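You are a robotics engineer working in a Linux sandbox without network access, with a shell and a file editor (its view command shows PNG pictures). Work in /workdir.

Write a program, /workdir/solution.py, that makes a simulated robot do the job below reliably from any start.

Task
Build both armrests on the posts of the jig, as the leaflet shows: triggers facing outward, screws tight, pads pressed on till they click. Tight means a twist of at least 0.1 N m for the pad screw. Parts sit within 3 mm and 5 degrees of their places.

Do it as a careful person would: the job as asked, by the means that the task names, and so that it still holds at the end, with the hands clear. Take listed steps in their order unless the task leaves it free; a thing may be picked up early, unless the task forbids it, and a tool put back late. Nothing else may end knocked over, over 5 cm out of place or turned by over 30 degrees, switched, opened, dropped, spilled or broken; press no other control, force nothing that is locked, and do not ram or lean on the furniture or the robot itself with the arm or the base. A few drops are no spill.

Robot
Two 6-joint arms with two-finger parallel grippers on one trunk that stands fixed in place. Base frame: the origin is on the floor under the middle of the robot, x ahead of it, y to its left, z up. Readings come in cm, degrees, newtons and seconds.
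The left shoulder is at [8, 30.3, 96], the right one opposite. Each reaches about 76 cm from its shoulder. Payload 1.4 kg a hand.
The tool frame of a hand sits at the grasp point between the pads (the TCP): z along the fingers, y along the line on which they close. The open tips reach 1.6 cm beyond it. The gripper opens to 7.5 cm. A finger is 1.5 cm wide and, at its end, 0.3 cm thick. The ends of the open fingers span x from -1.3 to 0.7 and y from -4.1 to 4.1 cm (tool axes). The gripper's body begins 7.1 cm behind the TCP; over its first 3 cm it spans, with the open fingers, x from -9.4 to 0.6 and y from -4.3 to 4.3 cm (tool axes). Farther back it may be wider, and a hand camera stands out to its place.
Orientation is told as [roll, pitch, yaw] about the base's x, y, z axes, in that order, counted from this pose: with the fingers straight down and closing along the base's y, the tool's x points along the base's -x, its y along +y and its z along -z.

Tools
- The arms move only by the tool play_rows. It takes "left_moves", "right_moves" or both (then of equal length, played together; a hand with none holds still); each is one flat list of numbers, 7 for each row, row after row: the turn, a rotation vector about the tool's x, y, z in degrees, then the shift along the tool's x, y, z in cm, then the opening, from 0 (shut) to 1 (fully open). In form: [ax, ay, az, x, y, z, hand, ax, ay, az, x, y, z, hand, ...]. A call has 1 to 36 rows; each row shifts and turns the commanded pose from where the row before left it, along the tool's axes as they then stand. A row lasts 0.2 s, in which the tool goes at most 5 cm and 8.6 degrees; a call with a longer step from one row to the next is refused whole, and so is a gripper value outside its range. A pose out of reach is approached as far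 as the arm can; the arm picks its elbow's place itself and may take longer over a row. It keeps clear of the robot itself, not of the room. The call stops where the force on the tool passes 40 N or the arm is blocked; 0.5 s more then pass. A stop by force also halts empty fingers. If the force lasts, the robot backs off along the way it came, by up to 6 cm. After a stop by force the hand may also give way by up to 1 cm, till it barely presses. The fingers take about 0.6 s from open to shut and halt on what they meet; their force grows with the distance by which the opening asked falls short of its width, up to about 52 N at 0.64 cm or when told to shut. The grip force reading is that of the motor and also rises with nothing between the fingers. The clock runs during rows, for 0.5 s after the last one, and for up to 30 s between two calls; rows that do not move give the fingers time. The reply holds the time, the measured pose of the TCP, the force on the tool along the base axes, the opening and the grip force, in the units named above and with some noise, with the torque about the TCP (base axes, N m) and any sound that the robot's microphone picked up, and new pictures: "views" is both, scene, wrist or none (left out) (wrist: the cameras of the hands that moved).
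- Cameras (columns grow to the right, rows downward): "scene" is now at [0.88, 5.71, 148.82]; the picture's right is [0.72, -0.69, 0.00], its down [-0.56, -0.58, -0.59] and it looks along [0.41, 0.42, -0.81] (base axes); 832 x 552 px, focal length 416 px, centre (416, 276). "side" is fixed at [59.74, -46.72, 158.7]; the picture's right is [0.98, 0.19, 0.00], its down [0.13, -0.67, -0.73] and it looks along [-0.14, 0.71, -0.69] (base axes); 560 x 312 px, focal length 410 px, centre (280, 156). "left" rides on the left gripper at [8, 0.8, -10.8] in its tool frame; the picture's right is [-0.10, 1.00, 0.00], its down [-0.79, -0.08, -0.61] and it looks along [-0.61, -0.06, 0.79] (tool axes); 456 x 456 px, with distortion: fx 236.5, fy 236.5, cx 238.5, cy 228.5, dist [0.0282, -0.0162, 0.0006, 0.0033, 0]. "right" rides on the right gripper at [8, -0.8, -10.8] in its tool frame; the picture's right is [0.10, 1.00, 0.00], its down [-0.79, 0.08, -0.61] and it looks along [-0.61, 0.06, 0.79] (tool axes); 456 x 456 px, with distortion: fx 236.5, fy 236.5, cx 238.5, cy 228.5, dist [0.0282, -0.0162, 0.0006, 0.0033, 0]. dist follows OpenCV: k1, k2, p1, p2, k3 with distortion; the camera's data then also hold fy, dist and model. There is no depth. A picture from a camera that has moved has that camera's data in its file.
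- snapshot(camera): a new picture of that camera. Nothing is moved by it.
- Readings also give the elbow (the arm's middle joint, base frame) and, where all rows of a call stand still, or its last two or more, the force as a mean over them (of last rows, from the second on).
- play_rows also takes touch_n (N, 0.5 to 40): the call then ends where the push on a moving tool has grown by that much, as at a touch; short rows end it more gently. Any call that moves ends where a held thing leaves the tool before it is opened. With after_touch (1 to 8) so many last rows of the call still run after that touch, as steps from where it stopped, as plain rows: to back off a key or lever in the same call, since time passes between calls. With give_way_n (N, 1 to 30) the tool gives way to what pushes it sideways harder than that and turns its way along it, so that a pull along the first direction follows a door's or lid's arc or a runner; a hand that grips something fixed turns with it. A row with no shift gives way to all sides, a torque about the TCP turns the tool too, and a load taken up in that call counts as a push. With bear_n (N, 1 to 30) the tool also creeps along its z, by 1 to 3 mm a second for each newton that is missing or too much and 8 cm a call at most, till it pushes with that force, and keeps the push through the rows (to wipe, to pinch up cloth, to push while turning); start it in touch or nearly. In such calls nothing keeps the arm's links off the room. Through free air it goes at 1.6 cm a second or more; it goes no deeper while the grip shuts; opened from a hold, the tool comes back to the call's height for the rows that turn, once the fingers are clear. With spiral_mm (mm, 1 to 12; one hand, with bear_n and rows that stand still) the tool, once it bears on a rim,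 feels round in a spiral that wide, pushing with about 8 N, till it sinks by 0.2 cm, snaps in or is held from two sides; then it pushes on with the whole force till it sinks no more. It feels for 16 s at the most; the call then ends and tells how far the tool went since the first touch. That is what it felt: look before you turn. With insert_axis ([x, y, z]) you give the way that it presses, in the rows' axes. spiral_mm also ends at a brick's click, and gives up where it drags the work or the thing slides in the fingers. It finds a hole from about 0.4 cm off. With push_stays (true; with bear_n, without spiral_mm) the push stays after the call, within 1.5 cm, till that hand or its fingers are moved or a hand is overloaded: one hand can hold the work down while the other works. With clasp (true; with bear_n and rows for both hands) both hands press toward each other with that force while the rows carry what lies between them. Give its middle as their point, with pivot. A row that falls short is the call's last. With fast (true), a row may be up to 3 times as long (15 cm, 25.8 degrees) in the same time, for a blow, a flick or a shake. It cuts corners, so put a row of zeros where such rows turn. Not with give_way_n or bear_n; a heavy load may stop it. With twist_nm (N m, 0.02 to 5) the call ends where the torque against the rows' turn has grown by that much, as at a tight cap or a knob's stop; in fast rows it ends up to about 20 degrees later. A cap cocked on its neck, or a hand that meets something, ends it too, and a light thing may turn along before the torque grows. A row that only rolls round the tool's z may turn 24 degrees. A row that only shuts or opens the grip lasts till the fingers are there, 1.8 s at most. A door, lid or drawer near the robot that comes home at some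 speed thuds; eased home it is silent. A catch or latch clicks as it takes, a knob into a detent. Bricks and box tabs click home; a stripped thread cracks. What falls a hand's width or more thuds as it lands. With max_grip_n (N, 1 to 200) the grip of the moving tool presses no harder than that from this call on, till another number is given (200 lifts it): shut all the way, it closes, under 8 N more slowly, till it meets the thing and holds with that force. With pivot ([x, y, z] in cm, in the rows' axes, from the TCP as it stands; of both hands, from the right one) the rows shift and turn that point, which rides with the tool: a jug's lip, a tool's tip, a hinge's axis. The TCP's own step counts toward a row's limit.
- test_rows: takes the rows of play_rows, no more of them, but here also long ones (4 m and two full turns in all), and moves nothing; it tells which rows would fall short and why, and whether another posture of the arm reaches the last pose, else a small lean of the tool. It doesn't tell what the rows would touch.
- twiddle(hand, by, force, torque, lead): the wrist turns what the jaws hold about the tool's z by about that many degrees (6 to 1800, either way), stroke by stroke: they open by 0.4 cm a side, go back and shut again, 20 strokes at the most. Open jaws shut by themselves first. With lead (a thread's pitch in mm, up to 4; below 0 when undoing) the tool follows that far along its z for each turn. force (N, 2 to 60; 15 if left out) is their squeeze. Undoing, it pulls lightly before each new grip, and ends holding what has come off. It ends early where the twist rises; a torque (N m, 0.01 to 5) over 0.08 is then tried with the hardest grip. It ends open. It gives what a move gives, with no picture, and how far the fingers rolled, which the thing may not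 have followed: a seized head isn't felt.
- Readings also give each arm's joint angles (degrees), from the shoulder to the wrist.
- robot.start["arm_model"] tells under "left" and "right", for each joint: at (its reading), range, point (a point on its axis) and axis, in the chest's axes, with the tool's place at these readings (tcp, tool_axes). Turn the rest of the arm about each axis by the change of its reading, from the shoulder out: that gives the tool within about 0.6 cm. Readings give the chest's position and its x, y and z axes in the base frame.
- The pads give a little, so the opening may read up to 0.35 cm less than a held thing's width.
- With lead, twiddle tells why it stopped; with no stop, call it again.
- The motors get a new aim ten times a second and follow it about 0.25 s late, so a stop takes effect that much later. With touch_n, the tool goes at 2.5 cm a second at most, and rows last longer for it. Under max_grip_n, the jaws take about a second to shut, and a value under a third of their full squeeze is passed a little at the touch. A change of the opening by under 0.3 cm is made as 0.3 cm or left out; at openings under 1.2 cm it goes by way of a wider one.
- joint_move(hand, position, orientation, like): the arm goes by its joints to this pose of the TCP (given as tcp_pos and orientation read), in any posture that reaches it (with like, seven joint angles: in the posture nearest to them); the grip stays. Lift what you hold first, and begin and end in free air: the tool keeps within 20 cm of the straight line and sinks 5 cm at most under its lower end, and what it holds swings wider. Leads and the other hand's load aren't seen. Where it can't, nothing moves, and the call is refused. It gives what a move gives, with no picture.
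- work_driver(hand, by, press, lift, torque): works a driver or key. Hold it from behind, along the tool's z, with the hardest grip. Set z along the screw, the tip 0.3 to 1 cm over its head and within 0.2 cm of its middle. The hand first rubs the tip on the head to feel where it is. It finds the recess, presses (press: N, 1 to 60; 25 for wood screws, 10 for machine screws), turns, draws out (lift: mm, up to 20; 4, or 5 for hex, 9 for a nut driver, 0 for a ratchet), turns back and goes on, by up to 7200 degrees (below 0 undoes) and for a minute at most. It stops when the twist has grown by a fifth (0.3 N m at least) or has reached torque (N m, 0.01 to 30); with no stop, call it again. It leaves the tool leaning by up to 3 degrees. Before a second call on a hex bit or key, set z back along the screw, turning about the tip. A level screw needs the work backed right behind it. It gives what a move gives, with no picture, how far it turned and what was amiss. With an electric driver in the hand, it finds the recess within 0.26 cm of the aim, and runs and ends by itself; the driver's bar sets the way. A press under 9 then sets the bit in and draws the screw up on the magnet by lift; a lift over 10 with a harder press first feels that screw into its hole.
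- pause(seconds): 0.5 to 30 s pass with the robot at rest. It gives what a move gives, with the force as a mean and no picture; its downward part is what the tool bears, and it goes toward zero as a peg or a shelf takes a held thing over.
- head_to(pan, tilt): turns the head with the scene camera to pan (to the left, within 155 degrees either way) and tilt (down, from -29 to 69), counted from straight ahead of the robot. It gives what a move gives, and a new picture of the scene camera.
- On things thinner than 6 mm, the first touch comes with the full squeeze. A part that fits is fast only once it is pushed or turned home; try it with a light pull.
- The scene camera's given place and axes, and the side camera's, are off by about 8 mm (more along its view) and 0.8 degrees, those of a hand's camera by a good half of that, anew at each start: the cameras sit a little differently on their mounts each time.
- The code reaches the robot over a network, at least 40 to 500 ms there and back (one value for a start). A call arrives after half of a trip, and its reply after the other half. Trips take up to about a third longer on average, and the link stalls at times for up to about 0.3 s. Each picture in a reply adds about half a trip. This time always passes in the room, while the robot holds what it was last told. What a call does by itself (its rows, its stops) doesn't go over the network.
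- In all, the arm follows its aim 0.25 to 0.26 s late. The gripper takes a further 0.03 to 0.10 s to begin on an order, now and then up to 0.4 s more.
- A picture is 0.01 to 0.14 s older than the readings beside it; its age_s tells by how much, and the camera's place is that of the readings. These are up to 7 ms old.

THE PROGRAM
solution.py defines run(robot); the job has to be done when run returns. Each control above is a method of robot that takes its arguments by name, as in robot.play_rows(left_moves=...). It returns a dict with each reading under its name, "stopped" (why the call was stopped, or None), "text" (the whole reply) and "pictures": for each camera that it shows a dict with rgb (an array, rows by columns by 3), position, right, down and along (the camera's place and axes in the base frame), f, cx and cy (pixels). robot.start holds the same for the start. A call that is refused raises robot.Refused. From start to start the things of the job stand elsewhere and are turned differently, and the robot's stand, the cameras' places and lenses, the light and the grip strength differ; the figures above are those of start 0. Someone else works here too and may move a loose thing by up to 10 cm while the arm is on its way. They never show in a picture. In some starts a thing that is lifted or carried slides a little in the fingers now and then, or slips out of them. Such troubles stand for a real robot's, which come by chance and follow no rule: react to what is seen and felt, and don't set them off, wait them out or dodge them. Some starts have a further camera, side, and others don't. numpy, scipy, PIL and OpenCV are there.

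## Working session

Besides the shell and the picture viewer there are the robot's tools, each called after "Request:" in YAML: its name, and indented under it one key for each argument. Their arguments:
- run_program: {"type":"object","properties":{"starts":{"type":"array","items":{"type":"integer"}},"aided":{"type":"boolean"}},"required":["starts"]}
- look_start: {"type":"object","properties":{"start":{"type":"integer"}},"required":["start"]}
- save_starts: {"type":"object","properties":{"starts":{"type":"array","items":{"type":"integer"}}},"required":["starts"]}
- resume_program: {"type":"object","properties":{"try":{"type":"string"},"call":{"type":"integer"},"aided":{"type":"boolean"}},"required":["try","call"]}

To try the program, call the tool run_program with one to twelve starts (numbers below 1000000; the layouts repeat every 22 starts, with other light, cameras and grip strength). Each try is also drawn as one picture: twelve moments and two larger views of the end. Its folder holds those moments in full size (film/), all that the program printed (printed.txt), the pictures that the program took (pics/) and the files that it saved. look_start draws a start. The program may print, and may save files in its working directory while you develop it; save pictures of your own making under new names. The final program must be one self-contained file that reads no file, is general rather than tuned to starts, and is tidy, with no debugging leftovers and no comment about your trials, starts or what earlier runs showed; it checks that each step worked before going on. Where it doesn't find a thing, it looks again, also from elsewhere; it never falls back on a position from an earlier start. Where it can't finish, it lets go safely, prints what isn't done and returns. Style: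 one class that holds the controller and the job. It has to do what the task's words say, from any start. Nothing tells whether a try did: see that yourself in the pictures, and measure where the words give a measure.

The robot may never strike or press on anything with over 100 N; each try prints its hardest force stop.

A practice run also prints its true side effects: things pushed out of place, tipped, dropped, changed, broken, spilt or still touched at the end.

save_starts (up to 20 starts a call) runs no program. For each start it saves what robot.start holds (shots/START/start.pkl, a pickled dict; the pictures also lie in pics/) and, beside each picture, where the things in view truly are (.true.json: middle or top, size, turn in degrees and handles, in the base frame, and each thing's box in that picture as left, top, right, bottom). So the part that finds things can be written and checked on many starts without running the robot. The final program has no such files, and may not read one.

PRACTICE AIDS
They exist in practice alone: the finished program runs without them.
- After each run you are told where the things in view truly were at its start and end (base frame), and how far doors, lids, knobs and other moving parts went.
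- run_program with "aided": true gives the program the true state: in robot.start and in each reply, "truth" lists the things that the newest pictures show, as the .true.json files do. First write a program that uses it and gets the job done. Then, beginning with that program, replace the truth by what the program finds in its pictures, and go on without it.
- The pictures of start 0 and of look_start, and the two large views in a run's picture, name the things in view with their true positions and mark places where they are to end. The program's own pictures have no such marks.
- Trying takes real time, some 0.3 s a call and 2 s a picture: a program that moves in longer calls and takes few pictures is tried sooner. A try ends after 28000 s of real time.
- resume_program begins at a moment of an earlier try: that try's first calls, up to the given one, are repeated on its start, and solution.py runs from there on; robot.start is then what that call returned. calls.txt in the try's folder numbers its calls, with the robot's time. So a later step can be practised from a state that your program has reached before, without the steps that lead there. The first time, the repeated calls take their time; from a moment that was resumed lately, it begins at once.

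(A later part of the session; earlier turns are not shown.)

View /workdir/v/b.png

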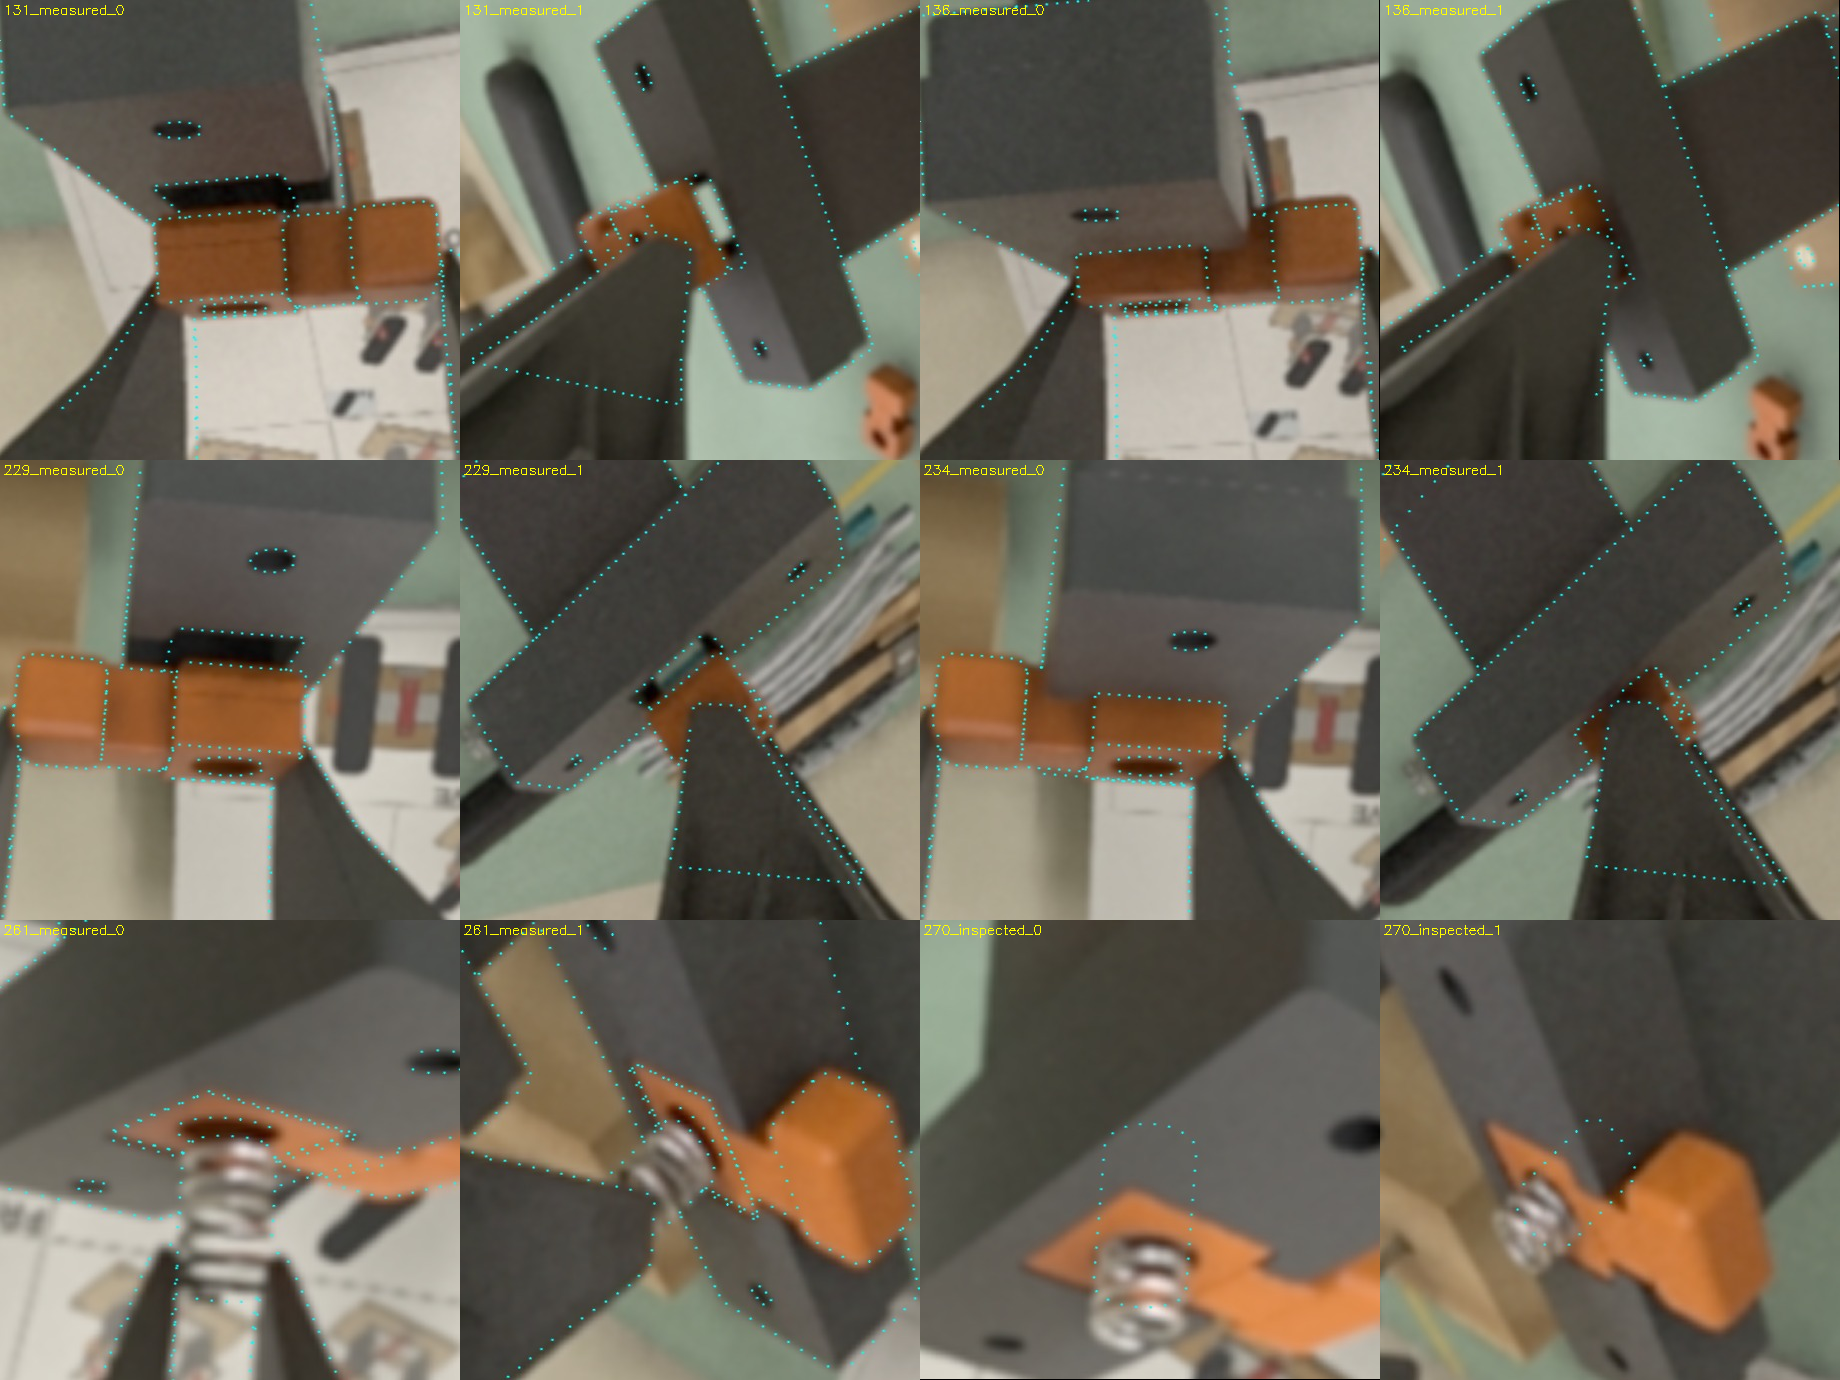

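```bash
cd /workdir; wc -l src/*.py; cat src/a_geo.py src/b1_shapes.py
```

```text
  199 src/a_geo.py
   92 src/b1_shapes.py
   87 src/b2_models.py
  228 src/b3_vision.py
  133 src/b4_detect.py
  252 src/c_motion.py
  262 src/d_look.py
   62 src/e_plan.py
  205 src/f_job.py
 1520 total
import itertools

import cv2
import numpy as np
from scipy.optimize import least_squares
from scipy.spatial import ConvexHull
from scipy.spatial.transform import Rotation


class Record:
    """Named values; two records are equal only if they are the same one."""

    def __init__(self, **values):
        vars(self).update(values)


# ---------------------------------------------------------------- poses (cm, degrees, 4 x 4 matrices)

X, Y, Z = range(3)
TABLE = 74.0


def rot(axis, degrees):
    a = np.radians(np.asarray(degrees, float))
    pose = np.zeros(a.shape + (4, 4)) + np.eye(4)
    i, j = (axis + 1) % 3, (axis + 2) % 3
    pose[..., i, i] = pose[..., j, j] = np.cos(a)
    pose[..., j, i], pose[..., i, j] = np.sin(a), -np.sin(a)
    return pose


def shift(x=0.0, y=0.0, z=0.0):
    p = np.stack(np.broadcast_arrays(x, y, z), -1)
    pose = np.zeros(p.shape[:-1] + (4, 4)) + np.eye(4)
    pose[..., :3, 3] = p
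    return pose


def flat(x, y, yaw, z=TABLE):
    return shift(x, y, z) @ rot(Z, yaw)


def inv(pose):
    return np.linalg.inv(pose)


def apply(pose, points):
    points = np.asarray(points, float)
    if points.ndim == 1:
        return pose[..., :3, :3] @ points + pose[..., :3, 3]
    return points @ np.swapaxes(pose[..., :3, :3], -1, -2) + pose[..., None, :3, 3]


def from_step(step):
    """The pose of six numbers: a shift and a rotation vector."""
    pose = shift(*step[:3])
    pose[:3, :3] = cv2.Rodrigues(np.radians(step[3:]))[0]
    return pose


def to_step(pose):
    return np.concatenate([pose[..., :3, 3], Rotation.from_matrix(pose[..., :3, :3]).as_rotvec(degrees=True)], -1)


def yaw_of(pose):
    return np.degrees(np.arctan2(pose[..., 1, 0], pose[..., 0, 0]))


def norm(v):
    return np.linalg.norm(v, axis=-1)


def first(entry):
    return entry[0]


def unit(v):
    return v / (norm(v)[..., None] + 1e-12)


# ---------------------------------------------------------------- the arms

SIDES = {'left': 1, 'right': -1}
LIMITS = np.array([[-140, 165], [-85, 115], [16, 172], [-85, 85], [5, 175], [-115, 115]], float)
FINGERS_DOWN = np.diag([-1.0, 1.0, -1.0, 1.0])
FULL_OPENING = 7.5
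STIFFNESS = np.radians([80, 80, 80, 10, 10, 10])
PARKED = np.array([-115, 12, 72, 62, 90, 0.0])
BACKLASH = np.array([0.14, 0.02, 0, 0, 0.01, 0.05])
SHOULDER_SAG = np.array([0, 0, -0.15, 0, -0.55, 0])
VIEW_NOISE = [0.06, 0.06, 0.06, 0.14, 0.14, 0.14]
# Place of the jig, then for each arm: joint offsets, shoulder pose, camera mount, backlash of the first joint.
CALIBRATION_DOUBT = np.r_[2, 2, 1, np.tile([1.5, 0.5, 0.7, 2.7, 1.7, 2, 0.2, 0.2, 0.3, 0.4, 0.4, 0.05,
                                            0.06, 0.04, 0.04, 0.1, 0.18, 0.1, 0.07], 2)]
HAND_DOUBT = [0.12, 0.12, 0.12, 0.25, 0.25, 0.25]
GRIP_DOUBT = [0.15, 0.06, 0.15, 2.5, 3, 2.5]
SEAT_DOUBT = [0.05, 0.05, 0.05, 0.4, 0.4, 0.4]
NUDGES = np.vstack([np.zeros(6), 0.01 * np.eye(6)])
FRICTION_PLAY = np.array([0.22, 0.8, 0.28, 0.35, 0.3, 0.3])
WRIST = np.arange(6) > 2
TREMOR = [1.0, 0.9, 0.8, 0.65, 0.5, 0.4, 0, 0]


def link_poses(arm, q):
    """Poses of upper arm, forearm, wrist and tool for joint angles q (..., 6)."""
    side, q = arm.side, np.moveaxis(np.asarray(q, float), -1, 0)
    upper = arm.base @ rot(Z, -side * q[0]) @ shift(x=2) @ rot(Y, q[1])
    fore = upper @ shift(z=26.4) @ rot(Y, q[2])
    wrist = fore @ shift(-6, 0, 24.5) @ rot(Y, q[3])
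    tool = wrist @ shift(z=7.4) @ rot(X, side * (90 - q[4])) @ rot(Z, -side * q[5]) @ shift(4.4, 0, 16.63)
    return upper, fore, wrist, tool


def forward(arm, q):
    return link_poses(arm, q)[3]


def inverse(arm, tool):
    """Joint angles for tool poses (..., 4, 4); nan where the arm is too short."""
    side, tool = arm.side, inv(arm.base) @ tool
    wrist = apply(tool, [-4.4, 0, -16.63])
    heading = np.degrees(np.arctan2(wrist[..., 1], wrist[..., 0]))
    local = rot(Z, -heading) @ tool
    pitch = np.degrees(np.arctan2(local[..., 0, 2], local[..., 2, 2])) % 360
    lean = -np.degrees(np.arcsin(np.clip(local[..., 1, 2], -1, 1)))
    roll = yaw_of(rot(X, -lean) @ rot(Y, -pitch) @ local)
    out = np.hypot(wrist[..., 0], wrist[..., 1]) - 2 - 7.4 * np.sin(np.radians(pitch))
    up = wrist[..., 2] - 7.4 * np.cos(np.radians(pitch))
    upper, fore = 26.4, np.hypot(6, 24.5)
    cosine = (out ** 2 + up ** 2 - upper ** 2 - fore ** 2) / (2 * upper * fore)
    bend = np.arccos(np.where(abs(cosine) <= 1, cosine, np.nan))
    shoulder = np.degrees(np.arctan2(out, up) - np.arctan2(fore * np.sin(bend), upper + fore * np.cos(bend)))
    elbow = np.degrees(bend + np.arctan2(6, 24.5))
    return np.stack([-side * heading, shoulder, elbow, pitch - shoulder - elbow, 90 - side * lean, -side * roll], -1)


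def joint_torques(arm, q, point, force):
    """Torques (N m) at the joints from a force at a point of the tool."""
    spots = apply(forward(arm, q + NUDGES), point)
    return (spots[1:] - spots[0]) @ force / np.radians(1)


def joint_room(q):
    """Degrees left to the nearest joint limit or to the straight elbow; negative if out of reach."""
    room = np.minimum(q - LIMITS[:, 0], LIMITS[:, 1] - q) - [0, 0, 8, 0, 0, 0]
    return np.nan_to_num(room.min(-1), nan=-99)


def beads(a, b, count, radius):
    return np.c_[np.linspace(a, b, count), np.full(count, radius)]


def finger_beads():
    """Points on one shut finger; its thickness grows along y."""
    levels = [1.55, 1.1, 0.6, 0, -0.9, -1.8, -3.3, -4.5, -5.1, -6.6]
    backs = [-0.45, -0.85, -1.25, -1.75, -2.5, -3.3, -5, -7, -9.4, -9.4]
    thick = [0.3, 0.37, 0.45, 0.55, 0.8, 1.1, 1.55, 2.0, 2.2, 2.2]
    return np.vstack([beads([0.65, y, z], [back, y, z], int(2 + (0.65 - back) / 2.2), 0)
                      for z, back, t in zip(levels, backs, thick) for y in (0, t)])


FINGER = finger_beads()
PALM = np.vstack([beads([x, -3.4, -7.9], [x, 3.4, -7.9], 4, 1.1) for x in (-0.3, -3, -5.8, -8.6)] + [
    beads([-4.4, 0, -11], [-4.4, 0, -17.5], 3, 3.4), beads([-8.4, -1, -10], [-8.4, 1, -10], 2, 1.5),
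    beads([0, 0, -12.1], [6, 0, -12.1], 4, 1.0), beads([8.7, -0.6, -12], [8.7, 0.6, -12], 2, 1.9)])
ARM = [beads([0, 0, 8], [0, 0, 26.4], 4, 4.8), beads([-5, 0, 4], [-6, 0, 24.5], 5, 4.2),
       beads([0, 0, 4], [0, 0, 7.4], 2, 4.2)]


def hand_beads(opening):
    finger = FINGER + [0, opening / 2, 0, 0]
    return np.vstack([finger, finger * [1, -1, 1, 1], PALM])


def place_beads(pose, spheres):
    centres = apply(pose, spheres[:, :3])
    return np.concatenate([centres, np.broadcast_to(spheres[:, 3:], centres.shape[:-1] + (1,))], -1)


def box_gap(spheres, frames, halves):
    """Least gap between spheres (..., n, 4) and boxes, given by inverse poses and half sizes."""
    gap = np.full(spheres.shape[:-2], 99.0)
    low, high = spheres.reshape(-1, 4).min(0), spheres.reshape(-1, 4).max(0)
    for frame, half in zip(frames, halves):
        centre = -frame[:3, 3] @ frame[:3, :3]
        reach = half @ abs(frame[:3, :3]) + high[3] + 4
        if (centre + reach > low[:3]).all() and (centre - reach < high[:3]).all():
            d = abs(spheres[..., :3] @ frame[:3, :3].T + frame[:3, 3]) - half
            gap = np.minimum(gap, (norm(np.maximum(d, 0)) + np.minimum(d.max(-1), 0) - spheres[..., 3]).min(-1))
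    return gap


def pinch(x, y, low, heading, tilt):
    """A tool pose with a level closing line, the fingertips over (x, y) and their lowest corner at low."""
    pose = rot(Z, heading) @ rot(Y, -tilt) @ FINGERS_DOWN
    middle = apply(pose, [0.1, 0, 1.1])
    lowest = apply(pose, [[0.65, 0, 1.55], [-0.45, 0, 1.55]])[:, 2].min()
    return shift(x - middle[0], y - middle[1], low - lowest) @ pose


# ---------------------------------------------------------------- what the arms must keep clear of

# Boxes (x0, x1, y0, y1, z0, z1) in the frame of each kind of thing.
BOXES = {
    'jig': [(-6, 6, -12.5, 12.5, 0, 1.5), (-4, 4, -1.2, 1.2, 0, 2.7), (-2.2, 2.2, -7.9, 7.9, 0, 2),
            (-1.8, 1.8, 6.1, 7.9, 0, 9.5), (-1.8, 1.8, -7.9, -6.1, 0, 9.5), (-14, -11, -8, 8, 0, 1.55)],
    'column': [(-1.6, 1.6, -2.5, 2.5, 0, 6), (-1.9, 1.9, -4.8, 4.8, 6, 8.4)],
    'trigger': [(-2.45, 2.45, -1.2, 1.2, 0, 1.55)],
    'spring': [(-0.55, 0.55, -0.55, 0.55, 0, 1.9)],
    'plate': [(-2, 2, -7, 7, 0, 0.2), (-2, -1.75, -7, 7, 0, 1.1), (1.75, 2, -7, 7, 0, 1.1)],
    'screw': [(-0.5, 0.5, -0.5, 0.5, 0, 0.4), (-0.27, 0.27, -0.27, 0.27, -1.4, 0)],
    'pad': [(-2.8, 2.8, -10, 10, 0, 2.8)],
    'driver': [(-2.1, 2.1, -2.1, 2.1, 11.4, 22), (-3, 1.4, -1.4, 1.4, 8.6, 11.4), (-0.3, 0.3, -0.3, 0.3, 0, 8.6)],
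    'holder': [(-3.3, 3.7, -13.7, 5.2, 0, 7.1), (-1.7, 1.7, -10.2, -6.8, 7.1, 19.8)],
    'block': [(-1, 1, -1, 1, -1, 1)],
}


# In the frame of the jig: where parts may lie, and the leaflet, the wall and the next bench.
WORKING_AREA = np.array([[-40, -52], [22, 56]])
SURROUNDINGS = [(16, 40, -8, 45, 0, 28), (25, 40, -100, 100, 0, 60), (-60, 40, 58, 100, 0, 24)]
FINGERTIPS = [0.1, 0, 1.1]
SEARCH = [(0, 0)] * 2 + [(r * np.cos(a), r * np.sin(a)) for r, a in zip(0.04 * np.sqrt(np.arange(2, 16)), 2.4 * np.arange(14))]
DRIVER_STOWED = shift(z=0.6)


def box_beads(boxes, spacing=1.2):
    points = []
    for box in np.reshape(boxes, (-1, 3, 2)):
        axes = [np.linspace(a, b, int(2 + (b - a) / spacing)) for a, b in box]
        grid = np.array(list(itertools.product(*axes)))
        points.append(grid[((grid == box[:, 0]) | (grid == box[:, 1])).sum(1) >= 2])
    points = np.vstack(points)
    return np.c_[points, np.zeros(len(points))]


class Trouble(Exception):
    """A step did not work."""


SCREW_LYING = shift(z=0.48) @ rot(Y, 78)

# The ways in which a part can lie on the table, the usual one first, and the turn after which it looks the same.
RESTS = {
    'column': [(np.eye(4), 180)],
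    'trigger': [(np.eye(4), 180)],
    'spring': [(np.eye(4), 1)],
    'plate': [(np.eye(4), 180)],
    'screw': [(shift(x=0.4) @ SCREW_LYING, 360), (shift(z=0.44) @ rot(Y, 180), 1)],
    'pad': [(np.eye(4), 180)],
}


# Of each part: how many there are, its middle, its weight (N), the height over its seat at which it can first touch,
# the squeeze for it (N), and from how far a hand's camera sees it best.
PARTS = {
    'column': Record(count=2, middle=[0, 0, 5], weight=0.8, entry=6.0, aim=0.07, squeeze=200, distance=25, marks=[[0, 0, 0], [0, 0, 3]]),
    'trigger': Record(count=2, middle=[0, 0, 0.7], weight=0, entry=1.6, aim=0.035, squeeze=30, distance=19, marks=[[-1.35, 0, 0], [-2.4, 0, 0], [0.5, 0, 0]]),
    'spring': Record(count=2, middle=[0, 0, 0.9], weight=0, entry=1.3, aim=0.04, squeeze=20, distance=19, marks=[[0, 0, 0], [0, 0, 0.5]]),
    'plate': Record(count=2, middle=[0, 0, 0.3], weight=0.6, entry=0.7, aim=0.05, squeeze=40, distance=22, marks=[[0, 0, 0.2], [0, 3.6, 0.3], [0, -3.6, 0.3]]),
    'screw': Record(count=4, middle=[0, 0, -0.4], weight=0, entry=1.4, aim=0.05, squeeze=30, distance=18, marks=[[0, 0, -1.4], [0, 0, -0.8]]),
    'pad': Record(count=2, middle=[0, 0, 1.3], weight=1.0, entry=1.2, aim=0.06, squeeze=40, distance=28, marks=[[0, 0, 0]]),
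    'driver': Record(count=1, middle=[0, 0, 15], weight=4.0, entry=6.5, aim=0.05, squeeze=200, distance=26, marks=[[0, 0, 0], [0, 0, 4]]),
}


def grasp_set(kind):
    """Tool poses in the frame of a part, with the width that the fingers meet, a cost, and how far over its seat they let go."""
    tilts = np.arange(-32, 51, 4.0)
    if kind == 'column':
        found = [(pinch(0, y, 6.3, heading, tilt), 3.8, 0.2 * (y * heading > 0), 0)
                 for y in (-2, 2) for heading in (90, -90) for tilt in tilts]
    elif kind == 'trigger':
        found = [(pinch(0, 0, 0.6, heading, tilt), 4.9, 0, 1.15) for heading in (90, -90) for tilt in tilts]
    elif kind == 'spring':
        found = [(pinch(0, 0, 1.1, heading, tilt), 1.2, 0, 0.4) for heading in range(0, 360, 15) for tilt in tilts[::2]]
    elif kind == 'plate':
        found = [(pinch(0, y, 0.2, heading, tilt), 4.0, 0.3 * abs(y), 0)
                 for y in (-2, 0, 2) for heading in (90, -90) for tilt in tilts]
    elif kind == 'pad':
        found = [(pinch(0, y, 0.8, heading, tilt), 5.6, 0.3 * abs(y), 0)
                 for y in (-3, 0, 3) for heading in (90, -90) for tilt in tilts]
    elif kind == 'screw':
        head = apply(SCREW_LYING, [0, 0, 0.16])[0]
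        found = [(inv(SCREW_LYING) @ pinch(head + 0.1 * np.cos(np.radians(heading)) * np.sin(np.radians(tilt)), 0, 0.06, heading, tilt), 0.95, 0, 0.9)
                 for heading in (0, 180) for tilt in np.arange(-48, 43, 3.0)]
    else:
        found = [(pinch(0, 0, low, 0, tilt), 4.2, 0.2 * (low - 11.2) + 0.03 * abs(tilt - 52), 0)
                 for low in (11.7, 13.7) for tilt in np.arange(44, 77, 4.0)]
    poses, widths, costs, releases = map(np.array, zip(*found))
    return Record(poses=poses, widths=widths, costs=costs, releases=releases)
```

```bash
cd /workdir; cat src/b2_models.py src/b3_vision.py
```

```text
# ---------------------------------------------------------------- how things look: lists of convex pieces

def prism(x0, x1, y0, y1, z0, z1, corner=0.0, bevel=0.0):
    """Corners of a box with rounded upright edges and rounded rims."""
    arc = np.radians(np.linspace(0, 90, 6 if corner > 0.5 else 4 if corner else 1))
    rims = [(bevel * (1 - np.sin(a)), bevel * (1 - np.cos(a))) for a in np.radians([0, 30, 60, 90] if bevel else [0])]
    return np.array([[(x1 if sx > 0 else x0) - sx * (corner - (corner - inset) * np.cos(a)),
                      (y1 if sy > 0 else y0) - sy * (corner - (corner - inset) * np.sin(a)), z]
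                     for rise, inset in rims for z in (z0 + rise, z1 - rise)
                     for sx in (1, -1) for sy in (1, -1) for a in arc])


def disc(x, y, z, radius):
    a = np.linspace(0, 2 * np.pi, 24, endpoint=False)
    return np.c_[x + radius * np.cos(a), y + radius * np.sin(a), np.full(24, z)]


def rod(x, y, z0, z1, radius, top_radius=None):
    return np.vstack([disc(x, y, z0, radius), disc(x, y, z1, top_radius or radius)])


def piece(*corners, outline=True, solid=True):
    """A convex solid, or a flat mark on one. Solids hide what lies behind them."""
    points = np.vstack(corners)
    solid = solid and np.linalg.svd(points - points.mean(0), compute_uv=False)[2] > 1e-6
    planes = np.unique(ConvexHull(points).equations.round(4), axis=0) if solid else None
    centre = (points.min(0) + points.max(0)) / 2
    return Record(points=points, planes=planes, outline=outline, centre=centre, radius=norm(points - centre).max())


def slab(x0, x1, y0, y1, z0, z1, corner=0.0):
    """A box whose top face shows against its sides."""
    return [piece(prism(x0, x1, y0, y1, z0, z1, corner)), piece(prism(x0, x1, y0, y1, z1, z1, corner))]


def post_pieces(side):
    top = prism(-1.61, 1.61, 6.29, 7.71, 9.5, 9.5) * [1, side, 1]
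    holes = [piece(disc(0, z, 7.92 * side, 0.22)[:, [0, 2, 1]]) for z in np.linspace(3.96, 8.38, 5)]
    return [piece(prism(-1.8, 1.8, 6.1, 7.91, 1.96, 9.04) * [1, side, 1], top), piece(top)] + holes


def column_pieces():
    walls = [(-1.89, 1.89, 1.22, 4.79, 6, 8.4), (1.13, 1.89, 0.74, 1.3, 6, 8.4), (-1.89, -1.13, -0.1, 1.3, 6, 8.4), (-1.89, 1.89, -0.1, 1.3, 6, 6.8)]
    return ([piece(prism(-1.5, 1.5, -2.39, 2.39, 0, 6, 0.2)), piece(prism(-1.89, 1.89, -4.79, 4.79, 6, 8.4), solid=False),
             piece(prism(-1.13, 1.13, -1.22, 1.22, 8.4, 8.4)), piece(disc(0, 3.6, 8.4, 0.31)), piece(disc(0, -3.6, 8.4, 0.31))]
            + [piece(prism(*wall) * [1, side, 1], outline=False) for wall in walls for side in (1, -1)])


def finger_pieces():
    levels = [np.array([[0.61, 0, z], [0.61, thick, z], [back, inner, z], [back, inner + 0.26, z]])
              for z, thick, back, inner in [(1.47, 0.25, -0.43, 0), (1.14, 0.34, -0.8, 0), (-0.06, 0.55, -1.76, 0),
                                            (-1.26, 0.75, -2.87, 0.07), (-2.46, 1.23, -4.16, 0.19)]]
    return [piece(upper, lower, outline='rim') for upper, lower in zip(levels, levels[1:])]


SHINY = ('spring', 'screw')
MODELS = {
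    'jig': (slab(-6, 6, -12.5, 12.5, 0.1, 1.35) + slab(-4, 4, -1.17, 1.17, 2.2, 2.65) + slab(-14.03, -11.02, -8, 8, 0, 1.55)
            + [piece(prism(-2.15, 2.15, -7.9, 7.9, 1.5, 1.96)), piece(prism(-5.73, -4.46, -2.27, 2.27, 1.5, 1.5))]
            + [piece(disc(x, y, 1.47, 0.39)) for x in (-4.8, 4.8) for y in (-11.32, 11.32)]
            + [piece(disc(x, 0, 2.65, 0.39)) for x in (-3.1, 3.1)]
            + [piece(disc(-12.52, y, 1.55, 0.28)) for y in (-5.4, -1.8, 1.8, 5.4)] + post_pieces(1) + post_pieces(-1)),
    'column': column_pieces(),
    'trigger': slab(-2.43, -0.28, -1.19, 1.19, 0, 1.45) + [
        piece(prism(-0.28, 0.92, -0.68, 0.68, 0, 1.45)), piece(prism(0.92, 2.43, -1.18, 1.18, 0, 1.45, 0.25, 0.25)),
        piece(disc(-1.35, 0, 1.45, 0.65))],
    'spring': [piece(rod(0, 0, 0, 1.82, 0.59))],
    'plate': [piece(prism(-1.98, 1.98, -7, 7, 0, 0.2)), piece(prism(-1.98, -1.78, -7, 7, 0, 1.08)), piece(prism(1.78, 1.98, -7, 7, 0, 1.08)),
              piece(disc(0, 0, 0.2, 0.72)), piece(disc(0, 3.6, 0.2, 0.41)), piece(disc(0, -3.6, 0.2, 0.41))],
    'screw': [piece(rod(0, 0, 0, 0.32, 0.47), disc(0, 0, 0.44, 0.2), outline='rim'),
              piece(rod(0, 0, -1.25, 0, 0.245), disc(0, 0, -1.4, 0.13), outline='rim')],
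    'pad': [piece(prism(-2.78, 2.78, -9.98, 9.98, -0.25, 2.69, 1.82, 0.62))],
    'driver': [piece(prism(-2.03, 2.03, -2.05, 2.05, 11.4, 22, 0.58, 0.56)), piece(rod(0, 0, 8.6, 9.72, 0.82, 1.41), disc(0, 0, 11.4, 1.41)),
               piece(rod(0, 0, 0.7, 8.6, 0.31), disc(0, 0, 0, 0.08)), piece(prism(-2.92, -0.5, -0.37, 0.37, 9.93, 10.77))],
    'holder': slab(-3.24, 3.7, -13.71, 5.22, 0, 7.04) + [piece(disc(0, 0, 7.04, 0.37)), piece(rod(0, -8.5, 7.5, 19.6, 1.5), outline=False)],
    'block': [],
    'finger': finger_pieces(),
    'finger base': [piece(prism(-4.2, 0.7, 0, 1.3, -2.6, -2.6), prism(-7.4, 0.7, 0, 2.3, -4.6, -4.6), outline=False),
                    piece(prism(-9.6, 0.8, 0, 2.5, -6.4, -4.6), outline=False)],
    'palm': [piece(prism(-9.7, 0.9, -4.6, 4.6, -8.8, -5.2), outline=False), piece(rod(-4.4, 0, -20, -8.8, 3.2), outline=False)],
    'camera': [piece(prism(7, 10.4, -2.2, 2.2, -13.7, -10.3), outline=False), piece(prism(-2, 8, -1, 1, -12.7, -11.5), outline=False)],
    'upper arm': [piece(prism(-4.5, 4.5, -5.5, 5.5, -4, 31), outline=False)],
    'forearm': [piece(prism(-10, 0, -5, 5, -3, 8), prism(-9.5, -2.5, -4.5, 4.5, 8, 28), outline=False)],
    'wrist': [piece(prism(-4, 7, -4.5, 4.5, -3, 11), outline=False)],
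}


# ---------------------------------------------------------------- fitting models to pictures

def body(kind, pose, parent=None, sigma=None):
    """Something with a pose, given in its parent's frame; sigma says how far a fit may shift and turn it."""
    return Record(kind=kind, pose=pose, parent=parent, sigma=sigma, step=np.zeros(6), loose=False)


def world(item):
    pose = item.pose @ from_step(item.step) if item.step.any() else item.pose
    return pose if item.parent is None else world(item.parent) @ pose


def lineage(item):
    return [] if item is None else [item] + lineage(item.parent)


def finger_bodies(hand, opening):
    return [body(kind, np.diag([1, side, 1, 1]) @ shift(y=opening / 2), hand) for kind in ('finger', 'finger base') for side in (1, -1)]


def picture_pose(picture):
    u, _, vt = np.linalg.svd(np.array([picture['right'], picture['down'], picture['along']], float).T)
    pose = shift(*picture['position'])
    pose[:3, :3] = u @ vt
    return pose


def against_mat(rgb):
    """Logarithms of red by green, blue by green and green, counted from the colour of the mat."""
    red, green, blue = np.moveaxis(np.log(rgb + 8), 2, 0)
    colour = np.dstack([red - green, blue - green, green])
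    some = colour[::4, ::4].reshape(-1, 3)
    some = some[(abs(some - [-0.21, -0.12, 5]) < [0.14, 0.17, 0.9]).all(1)]
    if len(some) < 50:
        return colour - np.float32([-0.17, -0.15, 5])
    return colour - np.median(some[abs(some[:, 0] - np.percentile(some[:, 0], 35)) < 0.03], axis=0)


def make_view(picture, camera, robot_parts):
    rgb = cv2.GaussianBlur(picture['rgb'].astype(np.float32), (0, 0), 0.6)
    grey = rgb.mean(2, keepdims=True)
    tint = (rgb[..., 0] - rgb[..., 1]) / (rgb[..., 0] + rgb[..., 1] + 25)
    return Record(rgb=rgb, image=2.5 * (rgb - grey) + 0.58 * grey, tint=tint, colour=against_mat(rgb),
                  camera=camera, robot_parts=robot_parts,
                  focal=np.array([picture['f'], picture.get('fy', picture['f'])]),
                  centre=np.array([picture['cx'], picture['cy']]), dist=np.array(picture.get('dist', np.zeros(5))))


def distort(view, xy):
    k, x, y = view.dist, xy[..., 0], xy[..., 1]
    r = np.minimum(x * x + y * y, 2.5)
    gain = 1 + r * (k[0] + r * (k[1] + r * k[4]))
    return np.stack([x * gain + 2 * k[2] * x * y + k[3] * (r + 2 * x * x), y * gain + k[2] * (r + 2 * y * y) + 2 * k[3] * x * y], -1)


def pixels(view, points):
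    """Pixels of points that are given in the camera's frame."""
    return distort(view, points[..., :2] / np.maximum(points[..., 2:], 1e-3)) * view.focal + view.centre


def project(view, points):
    return pixels(view, apply(inv(world(view.camera)), points))


def on_plane(view, uv, height):
    """Where the rays through pixels meet a level plane."""
    xy = seen = (np.asarray(uv, float) - view.centre) / view.focal
    for _ in range(4):
        xy = xy + seen - distort(view, xy)
    eye = world(view.camera)
    rays = xy @ eye[:3, :2].T + eye[:3, 2]
    return eye[:3, 3] + rays * (height - eye[2, 3]) / np.minimum(rays[..., 2:], -1e-3)


def hidden(points, eye, blockers):
    """Which points a solid piece hides from the eye; blockers are pairs of a body and a margin."""
    blocked = np.zeros(len(points), bool)
    for item, margin in blockers:
        frame = inv(world(item))
        start = apply(frame, points)
        ray = apply(frame, eye) - start
        length = norm(ray)
        ray /= length[:, None]
        for part in MODELS[item.kind]:
            if part.planes is not None:
                along = np.clip(((part.centre - start) * ray).sum(1), 0, length)
                near = np.nonzero(~blocked & (norm(start + ray * along[:, None] - part.centre) < part.radius + 0.3))[0]
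                if len(near):
                    rate = ray[near] @ part.planes[:, :3].T + 1e-9
                    meet = (margin - part.planes[:, 3] - start[near] @ part.planes[:, :3].T) / rate
                    enter = np.where(rate < 0, meet, 0).max(1)
                    leave = np.where(rate > 0, meet, np.inf).min(1)
                    blocked[near] = (leave > np.maximum(enter, 0.1)) & (enter < length[near])
    return blocked


def outline_points(view, item, others):
    """Points along the visible outlines of a body's pieces, with the outward normals in the picture."""
    eye, pose = world(view.camera), world(item)
    local = inv(eye) @ pose
    points, normals, sources, shadows = [np.zeros((0, 3))], [np.zeros((0, 2))], [np.zeros((0, 4))], []
    for index, part in enumerate(MODELS[item.kind]):
        corners = apply(local, part.points)
        if not part.outline or corners[:, 2].min() < 1.5:
            continue
        flat_corners = corners[:, :2] / corners[:, 2:] * view.focal
        ring = cv2.convexHull(flat_corners.astype(np.float32), returnPoints=False)[:, 0]
        ring = np.r_[ring, ring[0]]
        sides = np.diff(flat_corners[ring], axis=0)
        if part.outline == 'rim':
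            shadows.append((index, flat_corners[ring[:-1]], unit(sides)[:, ::-1] * [1, -1]))
        ends = np.r_[0, np.cumsum(norm(sides))]
        if ends[-1] < 12:
            continue
        count = int(np.clip(ends[-1] / 3, 8, 6 * np.sqrt(ends[-1])))
        at = (np.arange(count) + 0.5) * ends[-1] / count
        before, k, after = (np.searchsorted(ends, (at + d) % ends[-1], 'right') - 1 for d in (-1.2, 0, 1.2))
        smooth = (unit(sides[before]) * unit(sides[after])).sum(1) > 0.55
        share = ((at - ends[k]) / (ends[k + 1] - ends[k]))[:, None]
        points.append((part.points[ring[k]] * (1 - share) + part.points[ring[k + 1]] * share)[smooth])
        normals.append((unit(sides[k])[:, ::-1] * [1, -1])[smooth])
        sources.append(np.c_[np.full(count, index), ring[k], ring[k + 1], share][smooth])
    points, normals, sources = map(np.vstack, (points, normals, sources))
    seen = apply(local, points)
    uv = pixels(view, seen)
    keep = (uv > 2).all(1) & (uv < np.array(view.rgb.shape[1::-1]) - 3).all(1)
    outside = seen[:, :2] / seen[:, 2:] * view.focal + normals
    for _, corners, outward in shadows:
        keep &= ~np.isin(sources[:, 0], [index for index, *_ in shadows]) | (((outside[:, None] - corners) * outward).sum(2).max(1) > 0)
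    blockers = [(other, -0.04) for other in others] + [(part, -0.04 if part is item else 0.1) for part in view.robot_parts]
    keep[keep] = ~hidden(apply(pose, points[keep]), eye[:3, 3], blockers)
    return points[keep], normals[keep], uv[keep], sources[keep]


def edge_profiles(view, uv, normals, reach, shiny):
    """Edge strength along each normal, in steps of half a pixel from -reach to reach. Shiny things go by their tint."""
    offsets = np.arange(-2 * reach - 1, 2 * reach + 2) / 2
    lines = uv[:, None] + normals[:, None] * offsets[:, None]
    across = normals[:, None, ::-1] * [1, -1]
    colours = sum(cv2.remap(view.tint if shiny else view.image, (lines + side * across).astype(np.float32), None, cv2.INTER_LINEAR,
                            borderMode=cv2.BORDER_REPLICATE) for side in (-0.8, 0, 0.8)) / 3
    change = colours[:, 2:] - colours[:, :-2]
    return 4 * abs(change) if shiny else norm(change) / (colours.mean((1, 2))[:, None] + 30)


def find_edges(view, uv, normals, reach, slide, shiny=False):
    """Offsets along the normals to the nearest clear edges, and their weights. Slide lets the outline move as a whole first."""
    strength = edge_profiles(view, uv, normals, reach + slide, shiny)
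    offsets = np.arange(strength.shape[1]) / 2 - reach - slide
    clear = np.minimum(strength, 0.08 + 0.15 * strength)
    rows, expected = np.arange(len(uv)), np.zeros(len(uv))
    if slide:
        moves = np.array([m for m in itertools.product(np.arange(-slide, slide + 0.5), repeat=2) if np.hypot(*m) <= slide])
        scores = clear[rows, np.rint(2 * (moves @ normals.T + reach + slide)).astype(int)].mean(1)
        expected = normals @ moves[(scores * (1 - 0.1 * norm(moves) / slide)).argmax()]
    peak = (strength[:, 1:-1] >= strength[:, :-2]) & (strength[:, 1:-1] >= strength[:, 2:])
    distance = (offsets[1:-1] - expected[:, None]) / reach
    score = peak * clear[:, 1:-1] * np.exp(-1.4 * distance ** 2) * (abs(distance) <= 1)
    k = score.argmax(1) + 1
    a, b, c = strength[rows, k - 1], strength[rows, k], strength[rows, k + 1]
    found = offsets[k] + 0.5 * np.clip((a - c) / (2 * (a - 2 * b + c) - 1e-9), -0.5, 0.5)
    return found, np.where(score.max(1) > 0, np.clip((b - 0.02) / 0.08, 0, 1), 0)


def edge_slopes(view, spots, normals):
    """For points on an outline, how many pixels it moves along its normal for each cm that the point moves."""
    eye = world(view.camera)
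    seen = apply(inv(eye), spots)
    return np.c_[normals, -(normals * seen[:, :2]).sum(1) / seen[:, 2]] * view.focal[0] / seen[:, 2:] @ eye[:3, :3].T


def information(view, item, others):
    """How well a view tells the shifts and turns of a body, along the body's own axes."""
    points, normals, _, _ = outline_points(view, item, others)
    slopes = edge_slopes(view, apply(world(item), points), normals) @ world(item)[:3, :3]
    jacobian = np.c_[slopes, np.radians(np.cross(points, slopes))]
    jacobian -= jacobian.sum(0) / (len(points) + 6)
    return jacobian.T @ jacobian / (0.4 + len(points) / 100)


def fit(sightings, others, reaches=(4, 3, 2, 2), slide=0):
    """Move the free bodies till the outlines of each (view, body) pair lie on edges. Leaves each one's covariance.

    Returns for each pair how many outline points are in view and the share of them that lies on an edge."""
    free = []
    for view, item in sightings:
        free += [b for b in lineage(view.camera) + lineage(item) if b.sigma is not None and not any(b is f for f in free)]
    prior = np.concatenate([np.broadcast_to(b.sigma, 6) for b in free] + [np.zeros(0)]) ** -2.0
    for stage, reach in enumerate(reaches):
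        measured = []
        for view, item in sightings:
            points, normals, uv, _ = outline_points(view, item, others)
            found, weights = find_edges(view, uv, normals, reach, slide * (stage == 0), item.kind in SHINY) if len(uv) else (np.zeros(0),) * 2
            measured.append((points, normals, (uv * normals).sum(1) + found, weights))
        for repeat in range(3):
            normal_matrix = np.diag(prior)
            pull = prior * np.concatenate([b.step for b in free] + [np.zeros(0)])
            results = []
            for (view, item), (points, normals, targets, weights) in zip(sightings, measured):
                spots = apply(world(item), points)
                miss = (project(view, spots) * normals).sum(1) - targets
                slope = edge_slopes(view, spots, normals)
                jacobian = np.zeros((len(miss), len(prior)))
                for k, b in enumerate(free):
                    sign = any(b is p for p in lineage(item)) - any(b is p for p in lineage(view.camera))
                    if sign:
                        frame = world(b)
                        jacobian[:, 6 * k:6 * k + 3] = sign * slope @ frame[:3, :3]
                        jacobian[:, 6 * k + 3:6 * k + 6] = sign * np.radians(np.cross(spots - frame[:3, 3], slope)) @ frame[:3, :3]
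                scale = 0.25 * reach + (slide if stage == repeat == 0 else 0)
                w = weights / (1 + (miss / scale) ** 2) / 0.6 ** 2
                # Blur and glare widen or narrow a whole outline a little; that says nothing of its distance.
                swell = w @ jacobian / (w.sum() + 0.25 ** -2)
                normal_matrix += jacobian.T @ (jacobian * w[:, None]) - np.outer(w @ jacobian, swell)
                pull += jacobian.T @ (w * miss) - swell * (w @ miss)
                results.append((len(miss), ((abs(miss) < 1) * (weights > 0.15)).sum() / max(len(miss), 1)))
            covariance = np.linalg.inv(normal_matrix)
            for k, (b, change) in enumerate(zip(free, (covariance @ pull).reshape(-1, 6))):
                b.step = b.step - change
                b.covariance = covariance[6 * k:6 * k + 6, 6 * k:6 * k + 6]
    return np.array(results)


def accept(item):
    """Take a fitted step over into a body's pose."""
    item.pose, item.step = item.pose @ from_step(item.step), np.zeros(6)
```

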